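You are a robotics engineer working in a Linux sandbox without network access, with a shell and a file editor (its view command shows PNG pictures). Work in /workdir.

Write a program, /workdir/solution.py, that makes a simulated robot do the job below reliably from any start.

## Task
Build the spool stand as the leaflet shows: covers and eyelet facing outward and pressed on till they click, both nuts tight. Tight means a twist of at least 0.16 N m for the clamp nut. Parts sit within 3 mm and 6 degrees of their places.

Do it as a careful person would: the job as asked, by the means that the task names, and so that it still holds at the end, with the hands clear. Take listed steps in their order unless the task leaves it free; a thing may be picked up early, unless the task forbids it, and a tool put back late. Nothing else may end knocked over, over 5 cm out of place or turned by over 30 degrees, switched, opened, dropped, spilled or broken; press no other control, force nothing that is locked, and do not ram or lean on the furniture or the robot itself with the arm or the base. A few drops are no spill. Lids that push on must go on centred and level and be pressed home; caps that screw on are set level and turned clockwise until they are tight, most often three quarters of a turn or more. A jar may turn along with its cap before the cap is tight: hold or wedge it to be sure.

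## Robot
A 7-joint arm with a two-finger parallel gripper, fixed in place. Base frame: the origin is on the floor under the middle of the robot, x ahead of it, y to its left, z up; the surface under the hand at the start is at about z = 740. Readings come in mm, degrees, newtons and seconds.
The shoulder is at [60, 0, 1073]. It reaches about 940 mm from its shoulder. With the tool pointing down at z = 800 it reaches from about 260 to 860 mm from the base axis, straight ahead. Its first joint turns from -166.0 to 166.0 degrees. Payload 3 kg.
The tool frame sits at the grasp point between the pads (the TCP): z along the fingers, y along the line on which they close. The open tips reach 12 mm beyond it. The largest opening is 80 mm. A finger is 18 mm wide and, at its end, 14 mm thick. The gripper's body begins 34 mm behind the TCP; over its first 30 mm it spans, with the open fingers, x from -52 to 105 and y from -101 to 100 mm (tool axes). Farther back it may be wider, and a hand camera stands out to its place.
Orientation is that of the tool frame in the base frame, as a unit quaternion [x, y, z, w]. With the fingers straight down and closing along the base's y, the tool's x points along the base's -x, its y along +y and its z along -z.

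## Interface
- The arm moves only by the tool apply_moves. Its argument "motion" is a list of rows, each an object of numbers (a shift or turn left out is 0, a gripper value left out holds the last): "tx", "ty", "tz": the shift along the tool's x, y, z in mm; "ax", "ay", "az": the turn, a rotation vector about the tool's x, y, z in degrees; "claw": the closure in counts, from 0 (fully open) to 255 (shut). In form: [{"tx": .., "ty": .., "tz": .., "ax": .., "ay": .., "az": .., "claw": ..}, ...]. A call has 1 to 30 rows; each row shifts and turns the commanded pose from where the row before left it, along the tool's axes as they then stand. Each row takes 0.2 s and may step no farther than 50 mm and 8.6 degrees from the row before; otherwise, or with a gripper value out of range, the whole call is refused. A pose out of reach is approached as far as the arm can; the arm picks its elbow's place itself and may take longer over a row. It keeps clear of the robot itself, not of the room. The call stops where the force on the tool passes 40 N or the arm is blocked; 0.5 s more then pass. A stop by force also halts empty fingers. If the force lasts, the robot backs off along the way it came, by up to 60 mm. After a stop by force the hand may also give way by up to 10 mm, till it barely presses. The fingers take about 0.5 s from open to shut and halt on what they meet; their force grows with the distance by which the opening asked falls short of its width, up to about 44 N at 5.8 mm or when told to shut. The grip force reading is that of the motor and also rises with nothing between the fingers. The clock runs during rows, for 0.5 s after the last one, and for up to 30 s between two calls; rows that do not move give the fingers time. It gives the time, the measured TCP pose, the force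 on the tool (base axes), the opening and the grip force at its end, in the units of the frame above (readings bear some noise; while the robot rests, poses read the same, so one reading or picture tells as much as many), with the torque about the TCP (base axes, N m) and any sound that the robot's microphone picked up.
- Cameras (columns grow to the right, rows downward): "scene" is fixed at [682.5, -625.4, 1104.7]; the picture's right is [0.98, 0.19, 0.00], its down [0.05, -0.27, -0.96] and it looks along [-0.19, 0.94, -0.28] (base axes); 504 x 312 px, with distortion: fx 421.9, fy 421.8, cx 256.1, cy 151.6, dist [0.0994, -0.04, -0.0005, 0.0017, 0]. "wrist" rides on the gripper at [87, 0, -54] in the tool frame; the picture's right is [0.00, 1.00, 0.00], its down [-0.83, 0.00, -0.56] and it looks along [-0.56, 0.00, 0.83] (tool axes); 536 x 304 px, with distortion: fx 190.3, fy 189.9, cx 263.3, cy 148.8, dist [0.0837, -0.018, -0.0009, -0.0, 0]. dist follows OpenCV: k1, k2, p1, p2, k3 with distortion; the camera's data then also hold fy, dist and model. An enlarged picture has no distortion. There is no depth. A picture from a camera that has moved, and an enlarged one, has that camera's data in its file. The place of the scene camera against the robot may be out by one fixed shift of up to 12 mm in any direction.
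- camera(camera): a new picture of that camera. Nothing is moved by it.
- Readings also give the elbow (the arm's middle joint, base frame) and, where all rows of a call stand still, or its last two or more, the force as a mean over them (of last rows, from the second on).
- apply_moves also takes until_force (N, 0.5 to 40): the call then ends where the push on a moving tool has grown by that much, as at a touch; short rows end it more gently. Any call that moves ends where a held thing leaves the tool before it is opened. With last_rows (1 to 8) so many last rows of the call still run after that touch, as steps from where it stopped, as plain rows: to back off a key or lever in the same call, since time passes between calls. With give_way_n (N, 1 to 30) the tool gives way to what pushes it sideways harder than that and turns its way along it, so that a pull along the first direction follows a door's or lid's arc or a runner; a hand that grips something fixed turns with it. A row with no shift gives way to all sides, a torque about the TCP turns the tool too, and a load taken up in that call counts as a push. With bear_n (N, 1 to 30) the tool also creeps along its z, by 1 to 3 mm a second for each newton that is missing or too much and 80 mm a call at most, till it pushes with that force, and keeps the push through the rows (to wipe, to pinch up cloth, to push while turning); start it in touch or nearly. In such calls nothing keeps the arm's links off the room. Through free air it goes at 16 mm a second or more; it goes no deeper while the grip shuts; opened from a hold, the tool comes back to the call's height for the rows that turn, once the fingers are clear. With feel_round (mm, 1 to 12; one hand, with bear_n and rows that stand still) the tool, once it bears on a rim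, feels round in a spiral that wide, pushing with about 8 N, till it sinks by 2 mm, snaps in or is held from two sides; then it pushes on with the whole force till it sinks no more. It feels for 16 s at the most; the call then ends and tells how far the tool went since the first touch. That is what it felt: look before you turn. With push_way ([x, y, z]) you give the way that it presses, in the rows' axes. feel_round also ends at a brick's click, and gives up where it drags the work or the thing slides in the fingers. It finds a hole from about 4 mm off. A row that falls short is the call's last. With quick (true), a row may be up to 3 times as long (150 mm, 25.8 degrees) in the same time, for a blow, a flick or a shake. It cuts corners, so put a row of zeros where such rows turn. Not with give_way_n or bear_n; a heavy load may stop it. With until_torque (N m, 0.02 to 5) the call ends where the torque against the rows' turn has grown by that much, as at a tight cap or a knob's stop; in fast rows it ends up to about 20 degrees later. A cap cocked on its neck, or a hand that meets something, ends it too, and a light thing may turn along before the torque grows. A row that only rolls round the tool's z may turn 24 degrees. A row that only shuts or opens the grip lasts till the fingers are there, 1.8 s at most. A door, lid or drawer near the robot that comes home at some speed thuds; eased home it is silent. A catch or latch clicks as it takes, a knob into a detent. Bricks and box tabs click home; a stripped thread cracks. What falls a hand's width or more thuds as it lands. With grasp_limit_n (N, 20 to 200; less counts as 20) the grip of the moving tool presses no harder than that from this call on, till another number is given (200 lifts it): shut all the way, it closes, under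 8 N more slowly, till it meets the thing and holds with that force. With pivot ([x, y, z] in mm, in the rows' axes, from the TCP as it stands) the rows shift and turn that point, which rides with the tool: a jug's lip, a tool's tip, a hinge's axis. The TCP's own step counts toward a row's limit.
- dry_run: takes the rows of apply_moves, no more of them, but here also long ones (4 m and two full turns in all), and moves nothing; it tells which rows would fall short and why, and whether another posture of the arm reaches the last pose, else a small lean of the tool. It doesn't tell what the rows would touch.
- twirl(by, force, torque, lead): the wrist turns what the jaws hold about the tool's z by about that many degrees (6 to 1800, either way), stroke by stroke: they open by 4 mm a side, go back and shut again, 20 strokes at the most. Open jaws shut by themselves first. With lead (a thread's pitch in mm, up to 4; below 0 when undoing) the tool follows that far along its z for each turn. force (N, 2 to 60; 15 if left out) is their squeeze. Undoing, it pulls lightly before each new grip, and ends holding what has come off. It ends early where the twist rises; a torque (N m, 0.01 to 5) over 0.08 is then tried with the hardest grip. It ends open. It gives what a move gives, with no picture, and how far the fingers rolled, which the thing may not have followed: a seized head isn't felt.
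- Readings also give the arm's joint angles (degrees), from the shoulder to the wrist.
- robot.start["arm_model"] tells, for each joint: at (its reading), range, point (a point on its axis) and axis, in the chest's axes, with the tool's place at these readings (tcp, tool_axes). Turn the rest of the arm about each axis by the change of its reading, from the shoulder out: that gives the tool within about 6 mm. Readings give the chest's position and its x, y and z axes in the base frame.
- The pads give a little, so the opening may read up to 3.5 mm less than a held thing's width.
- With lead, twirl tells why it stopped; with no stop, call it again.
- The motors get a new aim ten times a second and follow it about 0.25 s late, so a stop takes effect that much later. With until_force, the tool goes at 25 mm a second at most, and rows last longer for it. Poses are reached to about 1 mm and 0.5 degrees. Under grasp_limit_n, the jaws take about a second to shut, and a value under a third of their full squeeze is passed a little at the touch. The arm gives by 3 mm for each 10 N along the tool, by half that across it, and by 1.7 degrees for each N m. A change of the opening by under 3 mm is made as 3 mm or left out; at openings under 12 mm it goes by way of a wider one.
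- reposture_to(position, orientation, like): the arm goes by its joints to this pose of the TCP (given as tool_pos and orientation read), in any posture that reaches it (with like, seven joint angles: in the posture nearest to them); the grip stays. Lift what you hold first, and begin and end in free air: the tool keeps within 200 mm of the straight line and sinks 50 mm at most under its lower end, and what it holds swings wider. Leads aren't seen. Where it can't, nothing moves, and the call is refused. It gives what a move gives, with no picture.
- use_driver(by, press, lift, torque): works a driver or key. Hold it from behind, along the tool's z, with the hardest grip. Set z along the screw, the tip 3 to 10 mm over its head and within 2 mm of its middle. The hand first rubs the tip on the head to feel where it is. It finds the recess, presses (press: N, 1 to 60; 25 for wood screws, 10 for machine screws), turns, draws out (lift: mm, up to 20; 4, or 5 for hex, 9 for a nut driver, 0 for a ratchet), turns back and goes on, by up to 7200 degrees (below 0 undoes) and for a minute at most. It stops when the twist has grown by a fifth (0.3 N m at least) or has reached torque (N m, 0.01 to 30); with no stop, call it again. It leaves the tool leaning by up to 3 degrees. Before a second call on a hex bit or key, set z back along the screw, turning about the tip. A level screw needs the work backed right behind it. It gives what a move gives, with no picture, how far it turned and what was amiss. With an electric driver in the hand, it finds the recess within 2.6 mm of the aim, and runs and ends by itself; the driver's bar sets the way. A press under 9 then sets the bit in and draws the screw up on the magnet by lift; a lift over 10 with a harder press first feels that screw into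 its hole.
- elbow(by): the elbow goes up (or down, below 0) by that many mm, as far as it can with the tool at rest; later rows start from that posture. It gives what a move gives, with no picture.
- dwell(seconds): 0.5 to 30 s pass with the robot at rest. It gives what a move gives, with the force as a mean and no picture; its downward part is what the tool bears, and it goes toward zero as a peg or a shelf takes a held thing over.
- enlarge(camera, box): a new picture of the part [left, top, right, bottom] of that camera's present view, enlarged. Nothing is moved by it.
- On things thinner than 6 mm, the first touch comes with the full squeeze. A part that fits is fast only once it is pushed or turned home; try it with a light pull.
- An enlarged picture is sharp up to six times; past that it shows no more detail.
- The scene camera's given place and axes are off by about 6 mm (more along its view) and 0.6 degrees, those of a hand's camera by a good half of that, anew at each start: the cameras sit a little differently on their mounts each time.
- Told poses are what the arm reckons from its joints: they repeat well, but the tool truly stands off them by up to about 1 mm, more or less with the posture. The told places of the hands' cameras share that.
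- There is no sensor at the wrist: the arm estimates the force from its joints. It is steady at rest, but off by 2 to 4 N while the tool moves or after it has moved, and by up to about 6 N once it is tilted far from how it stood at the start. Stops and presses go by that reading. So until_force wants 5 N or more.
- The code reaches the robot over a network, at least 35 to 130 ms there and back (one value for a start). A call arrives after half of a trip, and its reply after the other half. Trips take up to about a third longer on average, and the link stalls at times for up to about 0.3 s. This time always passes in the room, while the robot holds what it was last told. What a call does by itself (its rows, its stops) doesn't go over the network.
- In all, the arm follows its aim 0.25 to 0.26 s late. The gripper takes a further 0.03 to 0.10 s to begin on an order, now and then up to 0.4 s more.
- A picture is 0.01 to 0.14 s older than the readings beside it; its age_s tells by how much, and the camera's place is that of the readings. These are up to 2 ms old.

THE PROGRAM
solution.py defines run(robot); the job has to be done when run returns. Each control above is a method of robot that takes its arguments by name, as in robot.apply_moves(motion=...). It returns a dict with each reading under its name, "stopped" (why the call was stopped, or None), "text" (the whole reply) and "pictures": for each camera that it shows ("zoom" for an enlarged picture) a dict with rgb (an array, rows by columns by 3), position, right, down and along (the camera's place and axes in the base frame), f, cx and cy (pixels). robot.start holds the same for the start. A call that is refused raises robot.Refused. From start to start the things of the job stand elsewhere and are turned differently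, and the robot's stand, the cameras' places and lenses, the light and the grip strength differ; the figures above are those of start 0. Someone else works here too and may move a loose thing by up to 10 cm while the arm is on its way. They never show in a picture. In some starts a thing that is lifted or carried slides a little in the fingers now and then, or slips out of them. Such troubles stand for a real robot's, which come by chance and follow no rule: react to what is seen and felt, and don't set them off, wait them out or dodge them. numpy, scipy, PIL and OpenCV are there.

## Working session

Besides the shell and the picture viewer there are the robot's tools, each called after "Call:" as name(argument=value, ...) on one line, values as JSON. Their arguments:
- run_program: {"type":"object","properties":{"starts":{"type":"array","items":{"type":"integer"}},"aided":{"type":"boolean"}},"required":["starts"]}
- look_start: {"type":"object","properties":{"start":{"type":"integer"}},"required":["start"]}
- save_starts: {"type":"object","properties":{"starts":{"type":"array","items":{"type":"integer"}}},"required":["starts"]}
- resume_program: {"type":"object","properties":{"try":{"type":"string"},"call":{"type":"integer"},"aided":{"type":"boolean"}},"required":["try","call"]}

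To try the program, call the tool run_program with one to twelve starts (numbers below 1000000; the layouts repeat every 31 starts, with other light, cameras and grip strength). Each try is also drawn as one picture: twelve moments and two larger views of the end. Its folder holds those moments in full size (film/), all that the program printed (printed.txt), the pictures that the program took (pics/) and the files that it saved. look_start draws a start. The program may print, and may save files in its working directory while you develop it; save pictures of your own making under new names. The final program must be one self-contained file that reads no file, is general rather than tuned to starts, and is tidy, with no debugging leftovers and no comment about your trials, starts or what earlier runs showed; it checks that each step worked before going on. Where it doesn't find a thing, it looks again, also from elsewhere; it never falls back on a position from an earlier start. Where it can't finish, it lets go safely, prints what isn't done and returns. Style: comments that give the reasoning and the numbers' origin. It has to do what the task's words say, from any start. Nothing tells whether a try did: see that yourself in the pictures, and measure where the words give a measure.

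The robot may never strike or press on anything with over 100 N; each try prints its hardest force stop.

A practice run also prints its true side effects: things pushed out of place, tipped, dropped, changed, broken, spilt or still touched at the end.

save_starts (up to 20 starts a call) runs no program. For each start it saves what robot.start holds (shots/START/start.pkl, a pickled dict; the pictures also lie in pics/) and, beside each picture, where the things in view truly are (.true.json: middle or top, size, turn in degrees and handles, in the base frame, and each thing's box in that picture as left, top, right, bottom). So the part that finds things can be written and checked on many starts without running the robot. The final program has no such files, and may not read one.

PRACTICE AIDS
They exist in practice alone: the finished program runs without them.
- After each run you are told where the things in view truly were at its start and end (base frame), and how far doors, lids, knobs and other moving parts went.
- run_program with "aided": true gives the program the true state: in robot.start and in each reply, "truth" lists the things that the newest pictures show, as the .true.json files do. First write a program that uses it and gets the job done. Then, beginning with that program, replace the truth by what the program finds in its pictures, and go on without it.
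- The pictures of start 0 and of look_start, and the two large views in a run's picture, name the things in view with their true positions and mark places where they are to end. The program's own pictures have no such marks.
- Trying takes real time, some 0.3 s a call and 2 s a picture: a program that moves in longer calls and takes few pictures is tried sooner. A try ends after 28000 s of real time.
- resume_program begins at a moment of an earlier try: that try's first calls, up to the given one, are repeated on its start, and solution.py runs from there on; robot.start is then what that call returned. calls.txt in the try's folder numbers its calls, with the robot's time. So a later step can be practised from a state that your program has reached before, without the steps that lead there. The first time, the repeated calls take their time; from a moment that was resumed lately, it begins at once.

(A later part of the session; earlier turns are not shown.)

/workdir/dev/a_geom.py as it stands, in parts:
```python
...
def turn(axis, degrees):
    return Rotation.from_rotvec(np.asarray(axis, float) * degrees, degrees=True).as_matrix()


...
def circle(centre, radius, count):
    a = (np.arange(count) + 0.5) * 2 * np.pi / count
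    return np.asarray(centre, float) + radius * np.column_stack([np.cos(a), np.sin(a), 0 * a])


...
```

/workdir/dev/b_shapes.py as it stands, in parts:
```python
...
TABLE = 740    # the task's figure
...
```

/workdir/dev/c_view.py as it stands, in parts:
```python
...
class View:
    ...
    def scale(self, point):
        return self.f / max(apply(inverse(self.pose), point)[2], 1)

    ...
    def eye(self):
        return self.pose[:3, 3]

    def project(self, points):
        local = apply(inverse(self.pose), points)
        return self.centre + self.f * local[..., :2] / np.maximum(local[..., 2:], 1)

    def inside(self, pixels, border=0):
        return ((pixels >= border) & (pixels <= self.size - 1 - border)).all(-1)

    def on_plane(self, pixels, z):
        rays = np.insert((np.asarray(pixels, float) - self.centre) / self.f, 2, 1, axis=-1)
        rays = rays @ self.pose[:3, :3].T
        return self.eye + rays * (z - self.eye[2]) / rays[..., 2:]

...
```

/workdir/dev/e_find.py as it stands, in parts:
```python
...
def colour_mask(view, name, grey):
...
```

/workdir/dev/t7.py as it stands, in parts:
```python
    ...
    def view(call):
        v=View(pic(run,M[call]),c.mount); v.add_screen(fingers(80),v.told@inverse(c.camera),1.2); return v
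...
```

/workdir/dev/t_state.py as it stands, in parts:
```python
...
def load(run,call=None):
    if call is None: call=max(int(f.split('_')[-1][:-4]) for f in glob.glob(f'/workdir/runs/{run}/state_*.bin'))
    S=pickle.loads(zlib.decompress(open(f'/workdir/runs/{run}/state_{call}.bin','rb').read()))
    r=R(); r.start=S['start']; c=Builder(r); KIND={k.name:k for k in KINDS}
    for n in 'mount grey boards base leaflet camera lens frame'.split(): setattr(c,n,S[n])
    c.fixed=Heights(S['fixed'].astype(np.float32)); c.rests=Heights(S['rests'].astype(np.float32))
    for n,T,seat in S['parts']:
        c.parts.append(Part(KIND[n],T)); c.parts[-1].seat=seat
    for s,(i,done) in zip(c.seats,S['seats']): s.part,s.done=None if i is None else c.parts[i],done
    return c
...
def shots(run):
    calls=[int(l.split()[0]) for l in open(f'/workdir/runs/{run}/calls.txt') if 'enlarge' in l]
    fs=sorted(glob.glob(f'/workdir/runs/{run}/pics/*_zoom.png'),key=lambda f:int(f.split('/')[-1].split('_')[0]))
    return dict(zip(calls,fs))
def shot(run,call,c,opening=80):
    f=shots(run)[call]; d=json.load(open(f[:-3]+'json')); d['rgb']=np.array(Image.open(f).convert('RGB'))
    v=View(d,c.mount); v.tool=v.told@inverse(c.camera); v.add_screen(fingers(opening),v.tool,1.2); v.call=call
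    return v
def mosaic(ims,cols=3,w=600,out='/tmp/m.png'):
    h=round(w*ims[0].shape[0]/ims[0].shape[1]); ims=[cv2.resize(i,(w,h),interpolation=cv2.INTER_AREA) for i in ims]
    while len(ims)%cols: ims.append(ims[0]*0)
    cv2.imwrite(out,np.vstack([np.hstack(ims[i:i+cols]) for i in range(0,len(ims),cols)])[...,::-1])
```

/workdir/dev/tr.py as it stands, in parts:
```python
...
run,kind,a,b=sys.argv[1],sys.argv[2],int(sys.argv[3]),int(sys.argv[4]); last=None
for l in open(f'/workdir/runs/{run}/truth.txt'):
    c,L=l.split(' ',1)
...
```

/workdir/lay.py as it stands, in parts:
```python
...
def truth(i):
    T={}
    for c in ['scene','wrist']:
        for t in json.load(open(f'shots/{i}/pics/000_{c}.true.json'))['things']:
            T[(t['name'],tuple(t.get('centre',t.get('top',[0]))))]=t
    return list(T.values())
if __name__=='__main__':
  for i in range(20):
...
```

```bash
cd /workdir/dev; python3 t30.py 044 | cut -c1-220; cat t29.py | head -40
```

```text
044_start155
   121 rail [30 -1 92] [(30, 3, 37, 90, 90)] g IN 
   271 rail [49 -2 92] [(52, -1, 33, -85, 79)] no_rail_in_sight')*10 END
044_start156
   110 rail [32 -1 89] [(4, -2, 25, 90, 20)] g*3 stopped_in_row_2:_the_ g*3 IN 
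   371 rail [18 54 91] [] g*3 IN 
   866 cover [55 36 86] [(54, 29, 46, 67, 93)] g*3 
   1087 cover [ 21 -45  85] [(68, 48, 26, 74, 90)] R0 no_way_to_take_the_cov no_cover_in_sight')*2 R0 no_way_to_take_the_cov no_cover_in_sight')*6 END
044_start157
   84 rail [  3 -33  89] [(3, -32, 32, 106, 90)] g IN 
   208 rail [-11 -12  92] [(1, -13, 32, -90, 53)] g the_fingers_missed_the R8 no_rail_in_sight') R46 no_rail_in_sight') R0 no_way_to_take_the_rai R5 no_rail_in_sight') R50 no_rail_in_sight')*4 g*2 IN 
   2233 cover [ 81 -18  87] [(79, -37, 26, 86, 90)] R0 no_way_to_take_the_cov g 
   2517 cover [50 -1 87] [(47, -17, 26, 89, 90)] R0 no_way_to_take_the_cov R0 no_way_to_take_the_cov R0 no_way_to_take_the_cov R0 no_way_to_take_the_cov R0 no_way_to_take_the_cov R0 no_way_to_take_the_cov R0 no_way_to_ta
044_start158
   104 rail [-83  -6  90] [(-120, -2, 14, 87, 12)] g*3 IN 
   271 rail [ 75 -24  92] [(126, -41, 9, -100, 0)] g*3 IN 
   725 cover [80 15 85] [(81, 33, 26, 95, 90)] g*3 
   949 cover [-97  36  84] [(-120, 18, 9, 102, 12)] g*2 IN 
044_start160
   109 rail [30 -1 92] [(31, 2, 37, 91, 90)] g IN 
   292 rail [-106   42   91] [(-114, 72, 17, -21, 0)] g stopped_in_row_14:_the g*2 IN 
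   854 cover [86 -3 77] [(108, 17, 6, 91, 168)] g*2 
   1012 cover [91 -4 86] [(116, 7, 11, 72, 178)] g*2 IN 
   1260 cover [-89  -7  85] [(-111, 6, 10, -56, 173)] g*3 
   1350 cover [-46  -1  85] [(-49, 16, 26, -90, 90)] no_cover_in_sight')*4 g*2 IN 
044_start163
   125 rail [-57  40  80] [(-57, 41, 32, 28, 90)] g IN 
   244 rail [ 40 -33  92] [(50, -44, 32, -89, 90)] stopped_in_row_2:_the_ g*2 IN 
   1046 cover [68 -6 86] [(62, -3, 12, 87, 180)] R0 no_way_to_take_the_cov R0 no_way_to_take_the_cov R0 no_way_to_take_the_cov R0 no_way_to_take_the_cov R0 no_way_to_take_the_cov R0 no_way_to_take_the_cov R0 no_way_to_ta
044_start164
   109 rail [-31  32  80] [(-30, 31, 44, 95, 90)] g IN 
   248 rail [ -5 -91  80] [(-5, -92, 44, -51, 90)] g IN 
   679 cover [ 59 -17  86] [(43, -35, 26, 88, 61)] R9 R8 R6 g*2 
   1047 cover [-61  42  85] [(-55, 64, 26, 101, 90)] R9 R5 R4 g the_fingers_missed_the R3 R2 g the_fingers_missed_the no_cover_in_sight') R7 g the_cover_has_slipped' g*3 the_base_wasn't_where_ the_rail_isn't_in_its_*2 g*
   2620 cover [-48   1  81] [(36, 0, 38, 97, 92)] no_cover_in_sight')*10 END
044_start167
   394 rail [29 -1 90] [(26, 2, 40, 90, 77)] g IN 
   550 rail [-66 -13  89] [(-61, -45, 37, -82, 89)] g*2 IN 
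   1012 cover [ 71 -26  86] [(110, -14, 4, 90, 180)] stopped_in_row_2:_the_ g*2 
   1096 cover [49  0 81] [(50, -20, 26, 91, 90)] g*3 stopped_in_row_8:_the_*4 stopped_in_row_7:_the_ stopped_in_row_8:_the_ the_cover_has_slipped' the_bearing_isn't_in_i g*2 IN 
044_start170
   115 rail [45 -9 92] [(62, -10, 32, 103, 141)] g*3 IN 
   1244 rail [ 92 -37  93] [(99, -58, 16, 24, 172)] g*2 IN 
   1712 cover [ 87 -29  86] [(63, -28, 50, -171, 86)] g*3 
   1945 cover [-107   29   86] [(-120, 42, 26, 135, 90)] no_cover_in_sight')*8 g the_fingers_missed_the g the_fingers_missed_the END
044_start171
   127 rail [30  0 90] [(5, 1, 29, 85, 0)] g*3 IN 
   297 rail [-46 -76  86] [(-45, -68, 24, -64, 18)] g*3 IN 
   747 cover [35 32 85] [(51, 25, 22, 85, 137)] g*3 
   891 cover [ -9 -61  85] [(-24, -54, 21, 56, 10)] g*3 IN 
   1084 cover [-49   0  81] [(-47, 18, 26, -91, 90)] no_cover_in_sight')*10 END
044_start172
   111 rail [31  1 90] [(30, -2, 36, 90, 89)] g IN 
   231 rail [-69  -3  89] [(-102, -7, 17, -41, 0)] g*3 IN 
   705 cover [48  0 81] [(49, -21, 26, 90, 90)] g*2 
   919 cover [48  0 82] [(48, -11, 61, 90, 90)] the_bearing_isn't_in_i R60 R133 R100 R140 R142 R163 no_good_hold_on_the_be no_bearing_in_sight') g the_fingers_missed_the g the_fingers_missed_the no_bearing_in_sight') g t
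044_start173
   134 rail [102  -7  92] [(122, -42, 17, -166, 0)] g*3 IN 
   301 rail [-30  -2  88] [(-30, 2, 37, -90, 91)] g IN 
   716 cover [49  0 86] [(57, 21, 24, 89, 117)] g*2 
   912 cover [-88  11  84] [(-102, -7, 26, 46, 90)] no_cover_in_sight')*10 END
from t_state import *
def mk(kind,mid,up,yaw):
    up=unit(up); R=axes(y=np.cross(up,X),z=up).T
    R=turn(Z,yaw-heading(R[:,0]))@R
    return pose(R,np.array(mid)-R@kind.shape.middle)
K={k.name:k for k in KINDS}
c=load('041_start101',935); kind=K['cover']; T=mk(kind,(486.7,305.9,756.9),(0.01,0.29,0.96),38)
print((inverse(c.base)@T).round(2))
p=c.planner()
for width,gap,tools,weak in kind.all_holds[:4]:
    P=T@tools; ok=P[:,2,2]<-0.42; P=P[ok]; w=weak[ok]
    hg=p.wide.gaps(P,HAND_POINTS); tg=p.near.gaps(P,fingers(round(width+2*gap)).points); st=p.reach.strain(P)
    m=np.minimum(hg-1,tg+0.3)
    for i in np.argsort(-m)[:4]: print(width,round(hg[i],1),round(tg[i],1),round(st[i],2),w[i].round(1),tools[ok][i][:3,3],P[i][:3,2])
```

```bash
cd /workdir/dev; cat g_plan.py; cat b_shapes.py
```

```text
from d_arm import *  # build:drop
from f_kinds import *  # build:drop
from z_dev import LOG  # build:drop


# ---------------------------------------------------------------- room to move, and regrasps

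class Heights:
    """The height of everything on the table, in cells of 2 mm."""

    CORNER = np.array([-200, -800])

    def __init__(self, z=None):
        self.z = np.full((750, 1000), TABLE, np.float32) if z is None else z.copy()

    def cells(self, points):
        index = ((points[..., :2] - self.CORNER) / 2 + 0.5).astype(int)
        return np.clip(index[..., 0], 0, 749), np.clip(index[..., 1], 0, 999)

    def at(self, points):
        return self.z[self.cells(points)]

    def add(self, shape, T):
        for corners in shape.corners:
            corners = apply(T, corners)
            (i0, i1), (j0, j1) = self.cells(np.array([corners.min(0), corners.max(0)]))
            xy = np.moveaxis(np.mgrid[i0:i1 + 1, j0:j1 + 1], 0, 2) * 2 + self.CORNER
            rim, faces = ConvexHull(corners[:, :2]).equations, ConvexHull(corners).equations
            faces = faces[faces[:, 2] > 0.2]
            top = (-(xy @ faces[:, :2].T + faces[:, 3]) / faces[:, 2]).min(2)
            top = np.where((xy @ rim[:, :2].T + rim[:, 2]).max(2) < 0.8, top, 0)
            patch = self.z[i0:i1 + 1, j0:j1 + 1]
            patch[:] = np.maximum(patch, np.minimum(top, corners[:, 2].max()))

    def widened(self, cells):
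        disc = cv2.getStructuringElement(cv2.MORPH_ELLIPSE, (2 * cells + 1,) * 2)
        return Heights(cv2.dilate(self.z, disc))

    def gaps(self, poses, points):
        """For each pose, the least height of its points over what lies under them."""
        least = [np.zeros(0)]
        for i in range(0, len(poses), 200):
            some = poses[i:i + 200]
            placed = points @ some[:, :3, :3].transpose(0, 2, 1) + some[:, None, :3, 3]
            least.append((placed[..., 2] - self.at(placed)).min(1))
        return np.concatenate(least)


def stand_off(tool):
    """Where the tool waits over a grasp: far enough back to look and to turn."""
    return shifted(tool, -18 * tool[..., :3, 2] + 27 * Z)


class Planner:
    """Finds the cheapest chain of picks and set-downs that ends with a part built in.

    The hand is too bulky to turn a part through a right angle at one lean, so such a part is
    picked up leaning one way, stood up leaning the other way, and taken anew from above.
    """

    def __init__(self, reach, heights, rests, boards):
        self.reach, self.heights, self.boards = reach, heights, boards
        cluttered = Heights(np.maximum(heights.z, rests.z))
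        # The tips may come within 2 mm of things, the hand's body within 6 mm. When a part is
        # taken from its rest, they have to reach in where that rest may be.
        self.near, self.near_rests, self.wide = heights.widened(1), cluttered.widened(1), cluttered.widened(3)
        self.spots = {}

    def hand_cost(self, tools, slack=0.0):
        """Grows as the hand's body comes near things and the arm near its limits.

        It is dear to pass under 3 mm over anything, and out of the question under 1 mm less slack.
        """
        strain = np.maximum(self.reach.strain(tools), self.reach.strain(
            np.array([stand_off(T) for T in tools]).reshape(-1, 4, 4)))
        gap = np.where(strain < 1.2 + 0.03 * slack, 99.0, -99)
        if len(tools):
            lowest = np.argsort(HAND_POINTS @ tools[0, 2, :3])
            for some in np.split(HAND_POINTS[lowest], [30]):
                ok = gap > 1 - slack
                gap[ok] = np.minimum(gap[ok], self.wide.gaps(tools[ok], some))
        cost = (3 * strain ** 2 + 60 * np.maximum(strain - 1, 0)
                + 3 * np.exp(1 - np.maximum(gap, 0) / 3) + 5 * np.maximum(3 - gap, 0))
        return np.where(gap > 1 - slack, cost, np.inf)

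    def cost(self, poses, grasp, slack=0.0, risk=None):
        """The same for a grasp on a part at each of the poses, the fingers included.

        risk: what it costs to reach in where a rest may be, if that is allowed at all.
        """
        tools = poses @ grasp.tool
        cost = np.where(tools[:, 2, 2] < -0.42, grasp.weakness + 0.5 * (1 + tools[:, 2, 2]), np.inf)
        ok = np.isfinite(cost)
        cost[ok] += self.hand_cost(tools[ok], slack)
        ok = np.isfinite(cost)
        tips = fingers(round(grasp.opening)).points
        gap = self.near_rests.gaps(tools[ok], tips)
        if risk is not None:
            cost[ok] += risk * (gap < 0)
            gap = self.near.gaps(tools[ok], tips)
        cost[ok] += np.where(gap > -0.3 - 0.4 * slack,
                             np.exp(0.7 - np.maximum(gap, -1)) + 10 * np.maximum(0.7 - gap, 0), np.inf)
        return cost

    def placements(self, kind, up):
        """Poses on free parts of the boards with the part's direction up on top, and their costs.

        Most lie near an edge, where the camera or the box behind it can hang below the board.
        """
        if (key := (kind, *up)) not in self.spots:
            rng = np.random.default_rng(0)
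            places = rng.uniform(-1, 1, (9000, 2)) * (130, 150)
            for i, half in enumerate((130, 150)):
                places[i::3, i] = np.sign(places[i::3, i]) * (half - rng.uniform(8, 40, 3000))
            rests = np.array([kind.resting(up, a, BOARD_THICK * Z) for a in range(0, 360, 10)])
            poses = rests[rng.integers(0, len(rests), len(places))]
            poses[:, :2, 3] += places
            # The part may overhang, if the middle 60 % of its feet and 8 mm round them don't.
            rest = kind.resting(up, 0, np.zeros(3))
            points = apply(rest, np.vstack([kind.shape.hull, kind.shape.points[::4]]))
            feet = 0.6 * points[points[:, 2] < (1 if np.max(kind.ups @ up) > 0.999 else np.inf)]
            feet = apply(inverse(rest), box(*np.sort(feet, axis=0)[[0, -1], :2].T, (0,)))
            outermost = abs(feet @ poses[:, :2, :3].transpose(0, 2, 1) + poses[:, None, :2, 3]).max(1)
            poses = np.vstack([board @ poses[(outermost < (122, 142)).all(1)] for board in self.boards])
            shadow = apply(inverse(rest), np.vstack([points[::4] * (0.5, 0.5, 0), points * (1, 1, 0)]))
            for some in np.split(shadow, [12]):
                poses = poses[self.wide.gaps(poses, some) > -1]
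            far = np.linalg.norm(poses[:, :2, 3] - self.reach.shoulder[:2], axis=1)
            keep = np.argsort(abs(far - 560) + rng.uniform(0, 400, len(far)))[:1500]
            self.spots[key] = poses[keep], 1 + (abs(far[keep] - 560) / 250) ** 2
        return self.spots[key]

    @staticmethod
    def detour(poses, T):
        """What it costs to carry a part to the other board: that way is long, and leads over the stand."""
        return 0.035 * np.maximum(np.linalg.norm(poses[:, :3, 3] - T[:3, 3], axis=1) - 220, 0)

    def plan(self, kind, T, goals, shunned=(), held=None):
        """The pose to take the part in, the grasp, and where to set it down.

        With no place to set it down, it is to be built in. goals: the poses that count as that.
        shunned: grasps that have failed. held: the grasp, if the part is in the hand already.
        """
        grasps, twins = kind.grasps + [held] * bool(held), np.array(kind.twins(T))
        if held:
            picks = np.array([[0 if g is held else np.inf] for g in grasps])
        else:
            raised = apply(T, kind.shape.hull)[:, 2].min() - TABLE - BOARD_THICK
            risk = 0 if 0 < kind.rest < 2 * raised else 4
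            picks = np.array([self.cost(twins, g, risk=risk) + 3 * shunned.count(g) for g in grasps])
        first = picks.min(1)
        # With the camera on the inner side, the part hides the place that it goes to.
        togo = np.array([self.hand_cost(goals @ g.tool).min() + 1.0 * (g.tool[2, 0] < -0.5)
                         if g.final else np.inf for g in grasps])
        if np.isinf(togo).all():
            raise Setback(f"no room for the hand at the {kind.name}'s seat")
        onward, best, tables = [None] * len(grasps), (np.inf,), {}
        for depth in range(4):
            i = (first + togo).argmin()
            if first[i] + togo[i] + 2 * depth < best[0]:
                best = (first[i] + togo[i] + 2 * depth, twins[picks[i].argmin()], grasps[i], onward[i])
            if best[0] < 5 + 6 * depth or depth == 3 or np.isinf(first).all():
                break
            before = togo.copy()
            for k, up in enumerate(kind.ups):
                suits = [j for j, g in enumerate(grasps) if -g.tool[:3, 2] @ up > 0.42]
                leads_on = [j for j in suits if np.isfinite(before[j])]
                if not leads_on or k > 1 and T[2, :3] @ up < 0.5:
                    continue
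                poses, value = self.placements(kind, up)
                for j in suits:
                    if (k, j) not in tables:
                        tables[k, j] = self.cost(poses, grasps[j])
                value = value + np.min([tables[k, j] + before[j] for j in leads_on], axis=0)
                value += self.detour(poses, T)
                for j in suits:
                    total = tables[k, j] + value
                    if len(total) and total.min() < togo[j]:
                        togo[j], onward[j] = total.min(), poses[total.argmin()]
        LOG(' cost', round(best[0], 1))  # build:dev
        if len(best) > 1:
            return best[1:]
        if held:
            return T, held, self.any_spot(kind, held, T)
        # No chain is seen to the end, so any pick will do that gets the part into the open.
        proper = [(twins[picks[i].argmin()], grasps[i]) for i in np.argsort(first)[:6] if first[i] < np.inf]
        for P, grasp in itertools.chain(proper, self.rescues(kind, T, shunned)):
            with contextlib.suppress(Setback):
                return P, grasp, self.any_spot(kind, grasp, P)
        raise Setback(f"no way to take the {kind.name}")

    def rescues(self, kind, T, shunned):
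        """For a part that has fallen awkwardly: any grasps that there is room for, the best first.

        It may turn as the fingers close, so how it is then held isn't known.
        """
        found = list(self.scoops(kind, T))
        for P in kind.twins(T)[::3 if kind.round and abs(T[2, 2]) > 0.7 else 1]:
            for width, gap, tools, weakness in kind.all_holds:
                cost = weakness + self.cost(P @ tools, Grasp(np.eye(4), width, gap), risk=4)
                found += [(cost[i], Grasp(inverse(T) @ P @ tools[i], width, gap))
                          for i in np.argsort(cost)[:30]]
        found = [(cost + sum(3 * np.exp(-swing(g.tool, grasp.tool) / 30) for g in shunned), grasp)
                 for cost, grasp in found if cost < np.inf]
        LOG(' rescues', len(found), sorted(round(f[0], 1) for f in found)[:3])  # build:dev
        for _, grasp in sorted(found, key=lambda f: f[0])[:6]:
            grasp.known = False
            yield T, grasp

    def scoops(self, kind, T):
        """Grasps on whatever of a part the fingers get round, with their costs."""
        points, middle = apply(T, kind.shape.points), apply(T, kind.shape.middle)
        for yaw, lean, aside, rise in itertools.product(
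                range(0, 360, 12), (0, -25, 25, -50, 50), (0, -4, 4, -7, 7), (1.5, 4)):
            R = upright(yaw) @ turn(Y, lean)
            tool = pose(R, middle - 6 * R[:, 2] + aside * level(R[:, 0]))
            tool[2, 3] = points[:, 2].min() + rise - (Grip.PAD @ R[2, ::2]).min()
            x, y, z = apply(inverse(tool), points).T
            y = y[(abs(x) < PAD + 2) & (z < TIP + 1)]
            if len(y) > 20 and np.ptp(y) < 70 and z.min() > -31:
                tool = shifted(tool, R[:, 1] * (y.min() + y.max()) / 2)
                grasp = Grasp(inverse(T) @ tool, np.ptp(y), 3, 4 + 0.15 * abs(aside) + 0.4 * rise)
                yield self.cost(T[None], grasp, risk=4)[0], grasp

    def any_spot(self, kind, held, T):
        """The easiest way to set a held part down.

        If need be it ends a few mm short of the board, or as askew as it is at T.
        """
        suited = [up for up in kind.ups if -held.tool[:3, 2] @ up > 0.42]
        for ups, lift in itertools.product(filter(None, (suited, [T[2, :3]])), (0, 2, 4, 7, 11)):
            poses, value = map(np.concatenate, zip(*(self.placements(kind, up) for up in ups)))
            poses[:, 2, 3] += lift
            cost = self.cost(poses, held) + value + self.detour(poses, T)
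            if np.isfinite(cost).any():
                return poses[cost.argmin()]
        raise Setback(f"no place to set the {kind.name} down")
from a_geom import *  # build:drop


# ---------------------------------------------------------------- the things
# All sizes were measured by fitting these models to enlarged pictures (to about 0.2 mm).
# A part's own frame is that of the part lying face up: x along it, z out of its face, and y
# the way that points up once it is built in.

def mirrored(blocks):
    return list(blocks) + [b * (-1, 1, 1) for b in blocks]


def side_plate(y, thick):
    """The outline that rails and covers share: two lobes, and a notch for the bar between."""
    z = (0, thick)
    slope = [(8.6, y + 13.2), (30.2, y + 13.2), (30.2, y + 33.4), (8.6, y + 20.4)]
    return mirrored([box((30.2, 57), (y, y + 35.3), z), prism(slope, z)]) + [
        box((-30.2, 30.2), (y, y + 13.2), z)]


def socket(x, y, a, b):
    """A pocket of 2a by 2b on the base: walls of 4 mm, with a 1.2 mm chamfer at the mouth."""
    wall = [(0, 8), (4, 8), (4, 20), (1.2, 20), (0, 18.8)]
    return [np.array([(x + (i * (a + d)), y + j * (b + d), z) for d, z in wall for i, j in side])
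            for side in (((1, 1), (1, -1)), ((-1, 1), (-1, -1)),
                         ((1, 1), (-1, 1)), ((1, -1), (-1, -1)))]


def rounded(a, b, r):
    return [(i * (a - r + r * np.cos(t)), j * (b - r + r * np.sin(t)))
            for i in (-1, 1) for j in (-1, 1) for t in np.linspace(0, np.pi / 2, 6)]


TABLE = 740    # the task's figure
PIN_X, PIN_Y, PIN_TIP = 42, 33.9, 18    # the rail's pins
SLOT_X, POST_X, SOCKET_Y = 28.35, 68, -82.1
PLATE, SHOULDER, STUD_TOP = 8, 34.3, 54.4    # heights on the base
BOARD_THICK, FIXTURE = 8, 9    # a board, and the tallest rest on it

BASE = Shape(
    [prism(rounded(85, 100, 12), (0, PLATE))] + socket(SLOT_X, 0, 7.3, 30.4)
    + socket(-SLOT_X, 0, 7.3, 30.4) + socket(0, SOCKET_Y, 8.4, 5.4),
    [(s * POST_X, 0, *rod) for s in (-1, 1)
     for rod in ((6.05, PLATE, SHOULDER), (2.9, SHOULDER, STUD_TOP - 0.4))], step=3)
SOCKET = Shape(socket(0, SOCKET_Y, 8.4, 5.4))
RAIL = Shape(
    side_plate(12.4, 4.8) + [box((-30, 30), (0.2, 12.1), (0, 13.9)),
                             box((-28, 28), (12.1, 23.9), (0, 13.3))],
    [(s * PIN_X, PIN_Y, 3.85, 4.8, PIN_TIP - 1) for s in (-1, 1)],
    [(s * PIN_X, PIN_Y, 2.9, PIN_TIP) for s in (-1, 1)])
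COVER = Shape(side_plate(0, 5), [(s * PIN_X, 21.5, 7.95, 5, 7.5) for s in (-1, 1)],
              [(s * PIN_X, 21.5, 4.6, 0) for s in (-1, 1)])
COVER_HOLES = Shape(side_plate(0, 5), rings=[(s * PIN_X, 21.5, 4.6, 0) for s in (-1, 1)], step=1,
                    skip=lambda p: np.hypot(abs(p[:, 0]) - PIN_X, p[:, 1] - 21.5) > 5)
# Only its ends show where the bar is lengthwise, so its long edges are mostly left out.
BAR = Shape([box((-79, 79), (-7.9, 7.9), (0, 8))],
            rings=[(s * POST_X, 0, 3.6, z) for s in (-1, 1) for z in (0, 8)], step=1,
            skip=lambda p: (abs(p[:, 0]) < 63) & (abs(p[:, 0]) % 7 > 1))
GUIDE = Shape([box((-8, 8), (0.3, 12), (0.1, 10)), box((-10.9, 10.9), (12, 36), (0.1, 10))],
              [(0, 45, 11.9, 0.1, 9.85)], [(0, 45, 6.2, 10), (0, 45, 2, 0)], step=1.3)
GUIDE_MOUTH = Shape([box((-10.9, 10.9), (12, 57), (0.1, 9.9))], rings=[(0, 45, 6.2, 10)], step=1,
                    skip=lambda p: p[:, 2] < 9.95)
EYELET = Shape(rods=[(0, 0, 4.9, 0.3, 7.1), (0, 0, 7.93, 7.1, 15.8)],
               rings=[(0, 0, 3.46, 16)], step=1)
NUT = Shape(rods=[(0, 0, 7, 0, 3), (0, 0, 11.75, 3, 13)],
            rings=[(0, 0, 3.3, z) for z in (0, 13)], step=1)
NUT_HOLE = Shape(rods=[(0, 0, 11.75, 0.1, 12.9)], rings=[(0, 0, 3.3, z) for z in (0, 13)], step=0.7,
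                 skip=lambda p: np.hypot(p[:, 0], p[:, 1]) > 4)
BEARING = Shape(rods=[(0, 0, 11, 0.25, 6.75)],
                rings=[(0, 0, r, z) for r in (9.26, 5.72) for z in (0, 7)], step=1)
BOARD = Shape([box((-130, 130), (-150, 150), (0, BOARD_THICK))], step=8)
LEAFLET = Shape([np.array([(x, y + d, z) for x in (-210, 210) for y, z in ((0, 0), (135, 265))
                           for d in (0, 2)])], step=8)

# The hand in the tool frame: the figures of the data sheet, filled in from pictures of it.
TIP, PAD, FINGER = 12.4, 8.75, 14.7    # beyond the TCP; half the pad's width; the tip's thickness
PAD_OUTLINE = (PAD - 2.5, TIP), (PAD, TIP - 2.5), (PAD, -5.5)


def finger_blocks(opening):
    w = opening / 2
    tip = [(s * x, w + y, z) for x, z in PAD_OUTLINE for s in (-1, 1) for y in (0, FINGER)]
    shank = [(s * x, w + y, z) for s in (-1, 1) for x, y, z in (
        (PAD, 8, -5.5), (PAD, FINGER, -5.5), (10, 26, -22.5), (10.5, 26, -34), (10.5, 11, -34))]
    return [np.array(b) * (1, s, 1) for b in (tip, shank) for s in (-1, 1)]


@functools.lru_cache(None)
def fingers(opening):
    return Shape(finger_blocks(opening), step=4)


# Body, the box at its back, the camera, and the flange and wrist above them. The box and the
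# camera are drawn 23 mm too tall, which covers the hand's straight way in and out of a grasp.
HAND = Shape([
    np.vstack([box((-x, x), (-y, y), (z,)) for x, y, z in (
        (18, 96, -34), (22, 102, -42), (31, 102, -110))]),
    box((-52, -28), (-16, 16), (-105, -44.5)),
    np.array([(x, y, z) for y in (-15, 15)
              for x, z in ((76, -63), (96, -50), (110, -71), (110, -94), (28, -118), (28, -95))]),
    box((-55, 55), (-100, 100), (-170, -110)), box((-55, 55), (-55, 55), (-280, -170))], step=11)
HAND_POINTS = box(range(-32, 97, 16), range(-96, 97, 16), range(-99, -34, 16))
HAND_POINTS = np.vstack([HAND.points, *HAND.corners, HAND_POINTS[HAND.distance(HAND_POINTS) < 0]])
```

```bash
cd /workdir/dev; cat e11.py | head -60; cat t30.py; grep -n -A30 "DROP" ../runs/044_start173/log.txt | tail -60 | cut -c1-200
```

```text
def run(robot):
    import traceback
    robot,c=restore(robot)
    rng=np.random.default_rng(int(abs(robot.start['tool_pos'][0])*10))
    left={id(s):n for s,n in zip(c.seats,DROPS)}
    flag=[None]; fetch,go,fill=c.fetch,c.go,c.fill
    class Dropped(Exception): pass
    def fetch2(kind,goals):
        p=fetch(kind,goals); seat=next(s for s in c.seats if not s.done)
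        flag[0]=seat if left.get(id(seat)) else None
        return p
    def go2(goal):
        seat,flag[0]=flag[0],None
        path=c.way_to(goal)
        if not seat or not path: return go(goal)
        left[id(seat)]-=1
        ok=[i for i,T in enumerate(path) if np.linalg.norm((apply(T@inverse(c.grasp.tool),c.held.shape.middle)-c.base[:3,3])[:2])<115] or [len(path)-1]
        c.move(path[:rng.choice(ok)+1])
        LOG('DROP',c.held.kind.name,apply(inverse(c.base),c.held.middle).round())
        c.arm.send([{'claw':c.arm.counts(c.grasp.opening)}]+[{'tz':0}]*3); c.arm.jaws(0)
        raise Dropped
    def fill2(seat):
        try: fill(seat)
        except Dropped: c.recover()
    c.fetch,c.go,c.fill=fetch2,go2,fill2
    try:
        c.build()
        c.withdraw()
        LOG('DONE',round(time.time()-_T[1])); print('done')
    except Enough: print('enough')
    except Exception as e:
        LOG(traceback.format_exc()[-700:]); print('failed',repr(e),[s.done for s in c.seats].index(False))
import sys,glob,re,ast,numpy as np
for d in sorted(glob.glob(f'/workdir/runs/{sys.argv[1]}_*')):
    L=open(d+'/log.txt').read().splitlines()
    Tr=[(int(l.split(' ',1)[0]),ast.literal_eval(l.split(' ',1)[1])) for l in open(d+'/truth.txt')]
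    base=[t for _,ts in Tr for t in ts if t[0]=='base'][0]
    drops=[(i,int(l.split()[1][1:]),l) for i,l in enumerate(L) if ' DROP ' in l]
    print(d.split('/')[-1])
    for n,(i,call,l) in enumerate(drops):
        kind=l.split()[3]; j=drops[n+1][0] if n+1<len(drops) else len(L)
        a=np.radians(base[4]); R=np.array([[np.cos(a),np.sin(a)],[-np.sin(a),np.cos(a)]])
        at=np.array([float(x) for x in re.search(r'\[(.*)\]',l).group(1).split()])
        seen={}
        for c,ts in Tr:
            if call<c<call+25:
                for t in ts:
                    if t[0]==kind:
                        p=R@(np.array(t[1:3])-base[1:3])
                        if not (abs(p[1])<4 and abs(abs(p[0])-(31 if kind=='rail' else 40))<3 and t[3] in (772,778)) and np.linalg.norm(p-at[:2])<110: seen[(*p.round().astype(int).tolist(),t[3]-740,(t[4]-base[4]+180)%360-180,t[5])]=1
        # up to the next grip that leads to an insertion
        ev=[]; 
        for x in L[i+1:j]:
            if 'SETBACK' in x: ev.append(re.sub(r'.*SETBACK (Setback\()?.','',x)[:22].replace(' ','_'))
            elif ' rescues ' in x: ev.append('R'+x.split()[3])
            elif ' grip ' in x: ev.append('g')
            elif ' before ' in x: ev.append('IN'); break
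        out=[]
        for e in ev:
            if out and out[-1][0]==e: out[-1][1]+=1
            else: out.append([e,1])
        print('  ',call,kind,at.astype(int),list(seen)[:1],' '.join(e+(f'*{n}' if n>1 else '') for e,n in out)[:230], 'END' if j==len(L) and 'IN' not in ev else '')
199-1061 #722 host 0.71 [0.05 -0.17 -0.07] [1.8 0.3 -0.3]
200-1061 #723 confirm bearing 0.94 [0 -0.3 0.3] [0.4 -0.2 0]
201-1061 #724 confirm bearing 0.93 [-0.2 -0.1 0.2] [0.6 -0.2 0]
202-1065 #731 seed cover [457 338] 0.11 ([438.9 341.5 751.8] [0 0 1])
203-1065 #732 seed cover [482 630] 0.08 ([461.2 647.9 743.8] [0 0 1])
204-1072 #745 seed cover [627 366] 0.18 ([627.5 340.6 743.7] [0 0 1])
205-1072 #746 seed cover [564 607] 0.45 ([583.2 625.5 743.7] [0 0 1])
206-1072 #747 seed cover [320 858] 0.07 ([302.3 874.1 751.8] [0 0 1])
207-1072 #748 seed eyelet [298 451] 1.04 ([299.2 450.9 755.8] [0 0 1])
208-1090 #755 seed cover [633 360] 0.11 ([611.3 356.5 750.5] [0 0 1])
209-1090 #756 seed cover [450 494] 0.18 ([428.6 494.8 743.8] [0 0 1])
210-1090 #757 seed cover [635 534] 0.25 ([646.4 561.7 743.7] [0 0 1])
211-1108 #764 seed cover [608 343] 0.16 ([603.1 351.5 751.7] [0 0 1])
212-1121 #783 seed cover [633 361] 0.09 ([628.7 370.2 751.8] [0 0 1])
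213-1121 #784 seed cover [430 663] 0.07 ([411.7 694.9 743.8] [0 0 1])
214-1126 #791 seed cover [589 546] 0.13 ([611.6 562 751.8] [0 0 1])
215-1137 #798 seed cover [578 603] 0.26 ([593 615.5 743.7] [0 0 1])
216-1147 #805 seed cover [523 499] 0.09 ([535.6 479.7 751.8] [0 0 1])
217-1147 #806 seed cover [446 152] 0.41 ([463 125.5 743.8] [0 0 1])
218-1147 #807 seed cover [399 455] 0.22 ([415.9 480.3 751.7] [0 0 1])
219-1147 #809 seed cover [482 109] 0.3 ([475.4 93 757.7] [0 1 0])
220-1147 #810 seed cover [621 475] 0.16 ([639.6 483.8 751.7] [0 0 1])
221-1166 #817 seed cover [647 364] 0.18 ([641.1 346.3 751.8] [0 0 1])
222-1166 #818 seed cover [602 587] 0.27 ([627.4 583.4 743.7] [0 0 1])
223-1176 #825 seed cover [619 482] 0.2 ([637.9 507.7 751.7] [0 0 1])
224-1176 #826 seed cover [467 506] 0.15 ([453 512.9 744.8] [0 -0.06 1])
225-1190 #833 seed cover [458 338] 0.08 ([469.2 342 751.8] [0 0 1])
226-1190 #834 seed cover [482 630] 0.12 ([463.8 637.5 751.8] [0 0 1])
--
241:1292 #912 DROP cover [-88 11 84]
242-1296 #915 STEP 6 cover 2162
243-1301 #918 base 0.75 [-0.11 -0.01 -0.18] [0 -0.03 0.02] 739.97
244-1301 #918 host 0.74 [-0.03 -0.16 -0.14] [1.8 0.4 -0.4]
245-1301 #919 confirm bearing 0.94 [0.1 -0.3 0.4] [0.3 -0.4 0]
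246-1301 #920 confirm bearing 0.95 [-0.1 -0.1 0.2] [0.6 -0.1 0]
247-1305 #927 seed cover [698 471] 0.22 ([708.9 498.1 743.7] [0 0 1])
248-1309 #934 seed cover [585 335] 0.66 ([585.7 335.9 765.7] [0 1 0])
249-1309 #935 seed cover [599 530] 0.32 ([611.8 550.1 757.7] [0.03 0.86 -0.51])
250-1309 #937 seed cover [822 387] 0.32 ([863.2 415.8 743.8] [0 0 1])
251-1309 #938 seed cover [461 502] 0.21 ([459.6 523.6 743.8] [0 0 1])
252-1327 #945 seed cover [561 298] 0.08 ([560.3 280.4 743.8] [0 0 1])
253-1327 #946 seed cover [523 520] 0.1 ([545.2 539.2 751.8] [0 0 1])
254-1333 #953 seed cover [556 305] 0.07 ([537.2 323.4 751.7] [0 0 1])
255-1333 #954 seed cover [577 13] 0.07 ([564.2 12 751.8] [0 0 1])
256-1354 #985 seed cover [630 365] 0.24 ([627.5 369.2 751.8] [0 0 1])
257-1354 #986 seed cover [455 444] 0.14 ([473.3 458.3 751.8] [0 0 1])
258-1354 #987 seed cover [418 477] 0.17 ([427.6 480.9 751.7] [0 0 1])
259-1354 #988 seed cover [615 470] 0.16 ([620.1 489 751.8] [0 0 1])
260-1370 #996 seed cover [428 481] 0.39 ([409.5 478 751.8] [0 0 1])
261-1370 #997 seed cover [460 446] 0.13 ([449.7 454.2 759.8] [0 0 1])
262-1370 #998 seed cover [616 360] 0.21 ([612.8 339.3 751.7] [0 0 1])
263-1392 #1010 gone cover
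264-1392 #1011 seed cover [478 121] 0.13 ([488.2 121.1 743.8] [0 0 1])
265-1396 #1018 seed cover [548 288] 0.13 ([559.3 284.3 743.8] [0 0 1])
266-1396 #1019 seed cover [574 529] 0.24 ([590.2 554.6 751.7] [0 0 1])
267-1405 #1026 seed cover [695 473] 0.21 ([706.4 490.5 751.8] [0 0 1])
268-1410 #1033 seed cover [638 364] 0.19 ([619.5 361 751.8] [0 0 1])
269-1419 #1040 seed cover [484 494] 0.13 ([500.1 476.1 751.7] [0 0 1])
270-1429 #1053 seed cover [459 324] 0.07 ([474.1 348.6 751.7] [0 0 1])
271-1429 #1054 seed cover [636 382] 0.17 ([641.6 371.3 743.8] [0 0 1])
```

```bash
cd /workdir/dev; cat > t31.py <<'E'
from t_state import *
import ast,os
CASES=[(171,1084,(-47,18,26)),(160,1350,(-49,16,26)),(164,2620,(36,0,38)),(170,1945,(-120,42,26)),(173,716,(57,21,24)),(173,912,(-102,-7,26)),(156,1087,(68,48,26)),(158,725,(81,33,26)),(167,1096,(50,-20,26)),(157,2233,(79,-37,26)),(157,2517,(47,-17,26)),(163,1046,(62,-3,12)),(156,866,(54,29,46)),(171,747,(51,25,22)),(172,705,(49,-21,26)),(170,1712,(63,-28,50))]
def case(s,call,p):
    run=f'044_start{s}'
    states=sorted(int(f.split('_')[-1][:-4]) for f in glob.glob(f'/workdir/runs/{run}/state_*.bin'))
    c=load(run,min(k for k in states if k>call))
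    Tr=[(int(l.split(' ',1)[0]),ast.literal_eval(l.split(' ',1)[1])) for l in open(f'/workdir/runs/{run}/truth.txt')]
    base=[t for _,ts in Tr for t in ts if t[0]=='base'][0]
    P=turn(Z,base[4])@np.array([p[0],p[1],0.])+np.array([base[1],base[2],740+p[2]])
    return run,c,P
def wide(run,c,call,n=70):
    out=[]
    for k in shots(run):
        if call<k<call+n:
            v=shot(run,k,c)
            if v.f<900: out.append(v)
    return out
if __name__=='__main__':
    ims=[]
    for s,call,p in CASES[int(sys.argv[1]):int(sys.argv[2])]:
        run,c,P=case(s,call,p)
        vs=[v for v in wide(run,c,call) if v.inside(v.project(P),40) and v.eye[2]>900]
        print(s,call,[(v.call,round(v.f),v.size) for v in vs][:6],c.grey)
        seen=[]
        for v in sorted(vs,key=lambda v:-v.f):
            if all(np.linalg.norm(v.eye-o.eye)>5 for o in seen): seen.append(v)
        seen=sorted(seen,key=lambda v:v.call)[:3]
        for v in seen+[None]*(3-len(seen)):
            if v is None: ims.append(np.zeros((240,400,3),np.uint8)); continue
            m=v.project(P); r=100*v.scale(P)
            M=np.array([[200/r,0,200-m[0]*200/r],[0,200/r,120-m[1]*200/r]])
            im=cv2.warpAffine(v.rgb,M,(400,240)); cv2.putText(im,f'{s} #{v.call}',(3,15),0,0.5,(255,0,0),1); ims.append(im)
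    mosaic(ims,3,400)
E
python3 t31.py 0 5
```

```text
171 1084 [(1094, 200, array([536, 306])), (1095, 401, array([536, 306])), (1096, 390, array([536, 306])), (1097, 400, array([536, 306])), (1098, 389, array([536, 306])), (1103, 401, array([536, 306]))] [153. 141. 126.]
160 1350 [(1360, 200, array([536, 306])), (1362, 390, array([536, 306])), (1364, 389, array([536, 306])), (1365, 614, array([536, 306])), (1369, 200, array([536, 306])), (1372, 400, array([536, 306]))] [160. 151. 139.]
164 2620 [(2630, 200, array([536, 306])), (2632, 390, array([536, 306])), (2638, 200, array([536, 306])), (2639, 401, array([536, 306])), (2646, 200, array([536, 306])), (2648, 390, array([536, 306]))] [182. 174. 161.]
170 1945 [(1955, 200, array([536, 306])), (1956, 401, array([536, 306])), (1957, 390, array([536, 306])), (1958, 400, array([536, 306])), (1959, 389, array([536, 306])), (1964, 401, array([536, 306]))] [165. 154. 136.]
173 716 [(726, 200, array([536, 306])), (727, 401, array([536, 306])), (728, 390, array([536, 306])), (729, 400, array([536, 306])), (730, 389, array([536, 306])), (734, 200, array([536, 306]))] [224. 210. 190.]
```

View /tmp/m.png

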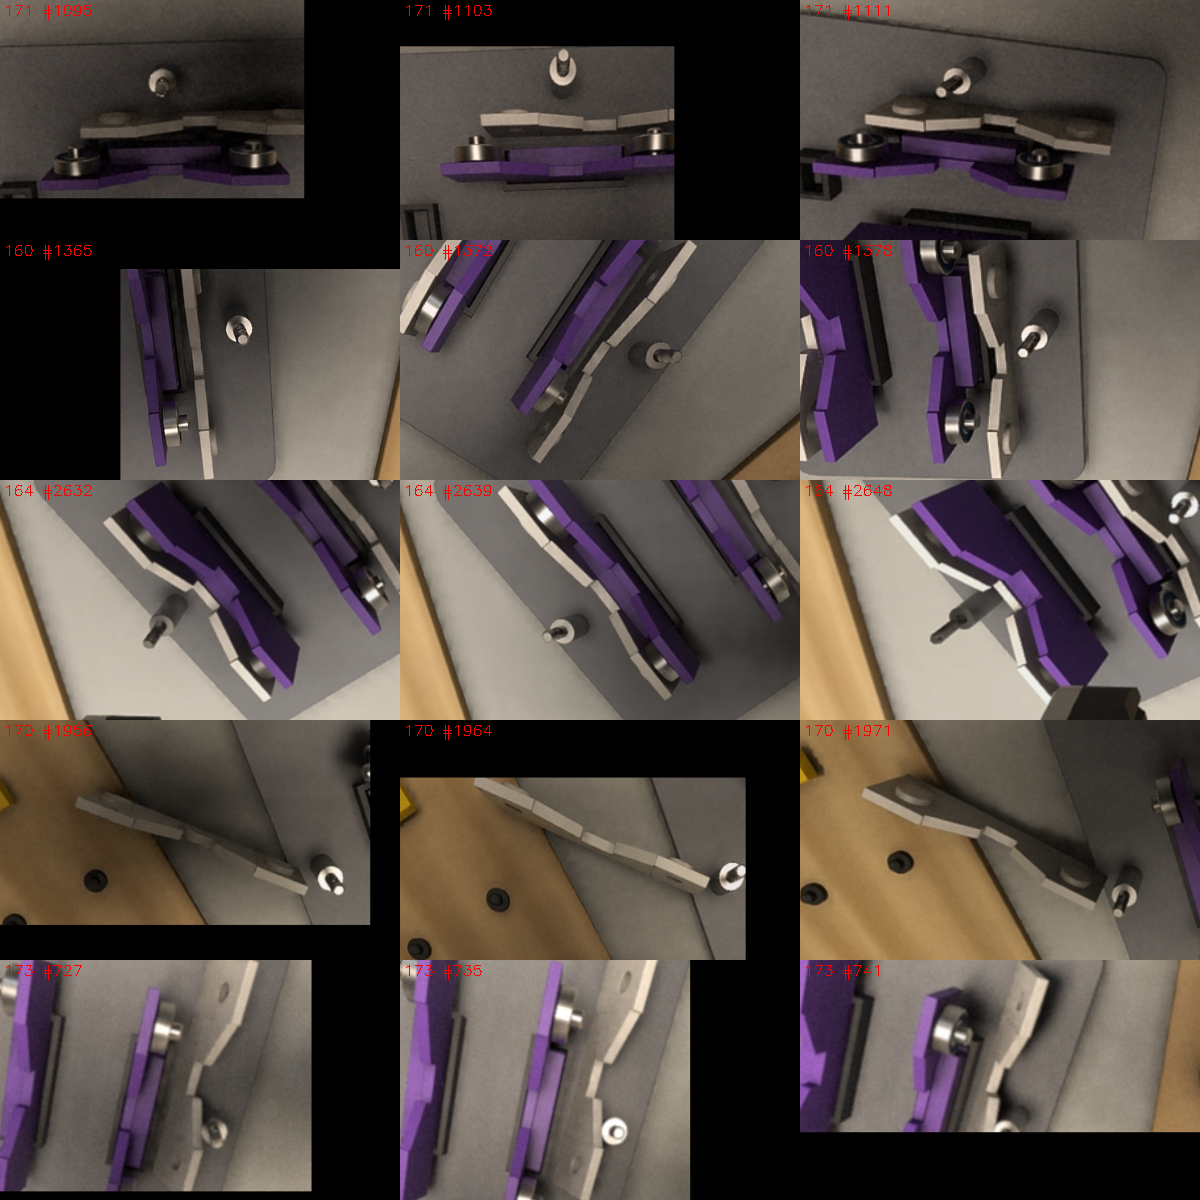

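```bash
cd /workdir/dev; cat > t32.py <<'E'
from t31 import *
def strip_mask(view,grey):
    smooth=cv2.GaussianBlur(view.rgb,(0,0),0.8); rgb=(smooth/grey).astype(np.float32)
    hsv=cv2.cvtColor(rgb,cv2.COLOR_RGB2HSV)
    size=int(np.clip(13*view.scale(view.on_plane(view.size/2,TABLE+30)),3,120))
    g=rgb.min(2)
    disc=cv2.getStructuringElement(cv2.MORPH_ELLIPSE,(size|1,)*2)
    m=(g>1.17*cv2.morphologyEx(g,cv2.MORPH_OPEN,disc))&(hsv[...,1]<0.17)&(g>0.45)
    return (m&(view.open>0)).astype(np.uint8)
if __name__=='__main__':
    ims=[]
    for s,call,p in CASES[int(sys.argv[1]):int(sys.argv[2])]:
        run,c,P=case(s,call,p)
        vs=[v for v in wide(run,c,call,22) if v.inside(v.project(P),20) and v.eye[2]>900]
        vs=[v for v in vs if v.f<250][:1]+[v for v in vs if 350<v.f<450][:1]
        for v in (vs*2)[:2]:
            m=strip_mask(v,c.grey); im=v.rgb.copy(); im[m>0]=(0,255,0); im[(colour_mask(v,'cover',c.grey)>0)&(m==0)]=(255,0,0)
            cv2.circle(im,tuple(v.project(P).astype(int).tolist()),5,(0,0,255),-1); cv2.putText(im,f'{s} #{v.call}',(3,15),0,0.5,(255,255,0),1)
            ims.append(im)
    mosaic(ims,2,640)
E
python3 t32.py 0 5
```

```text
(no output)
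```

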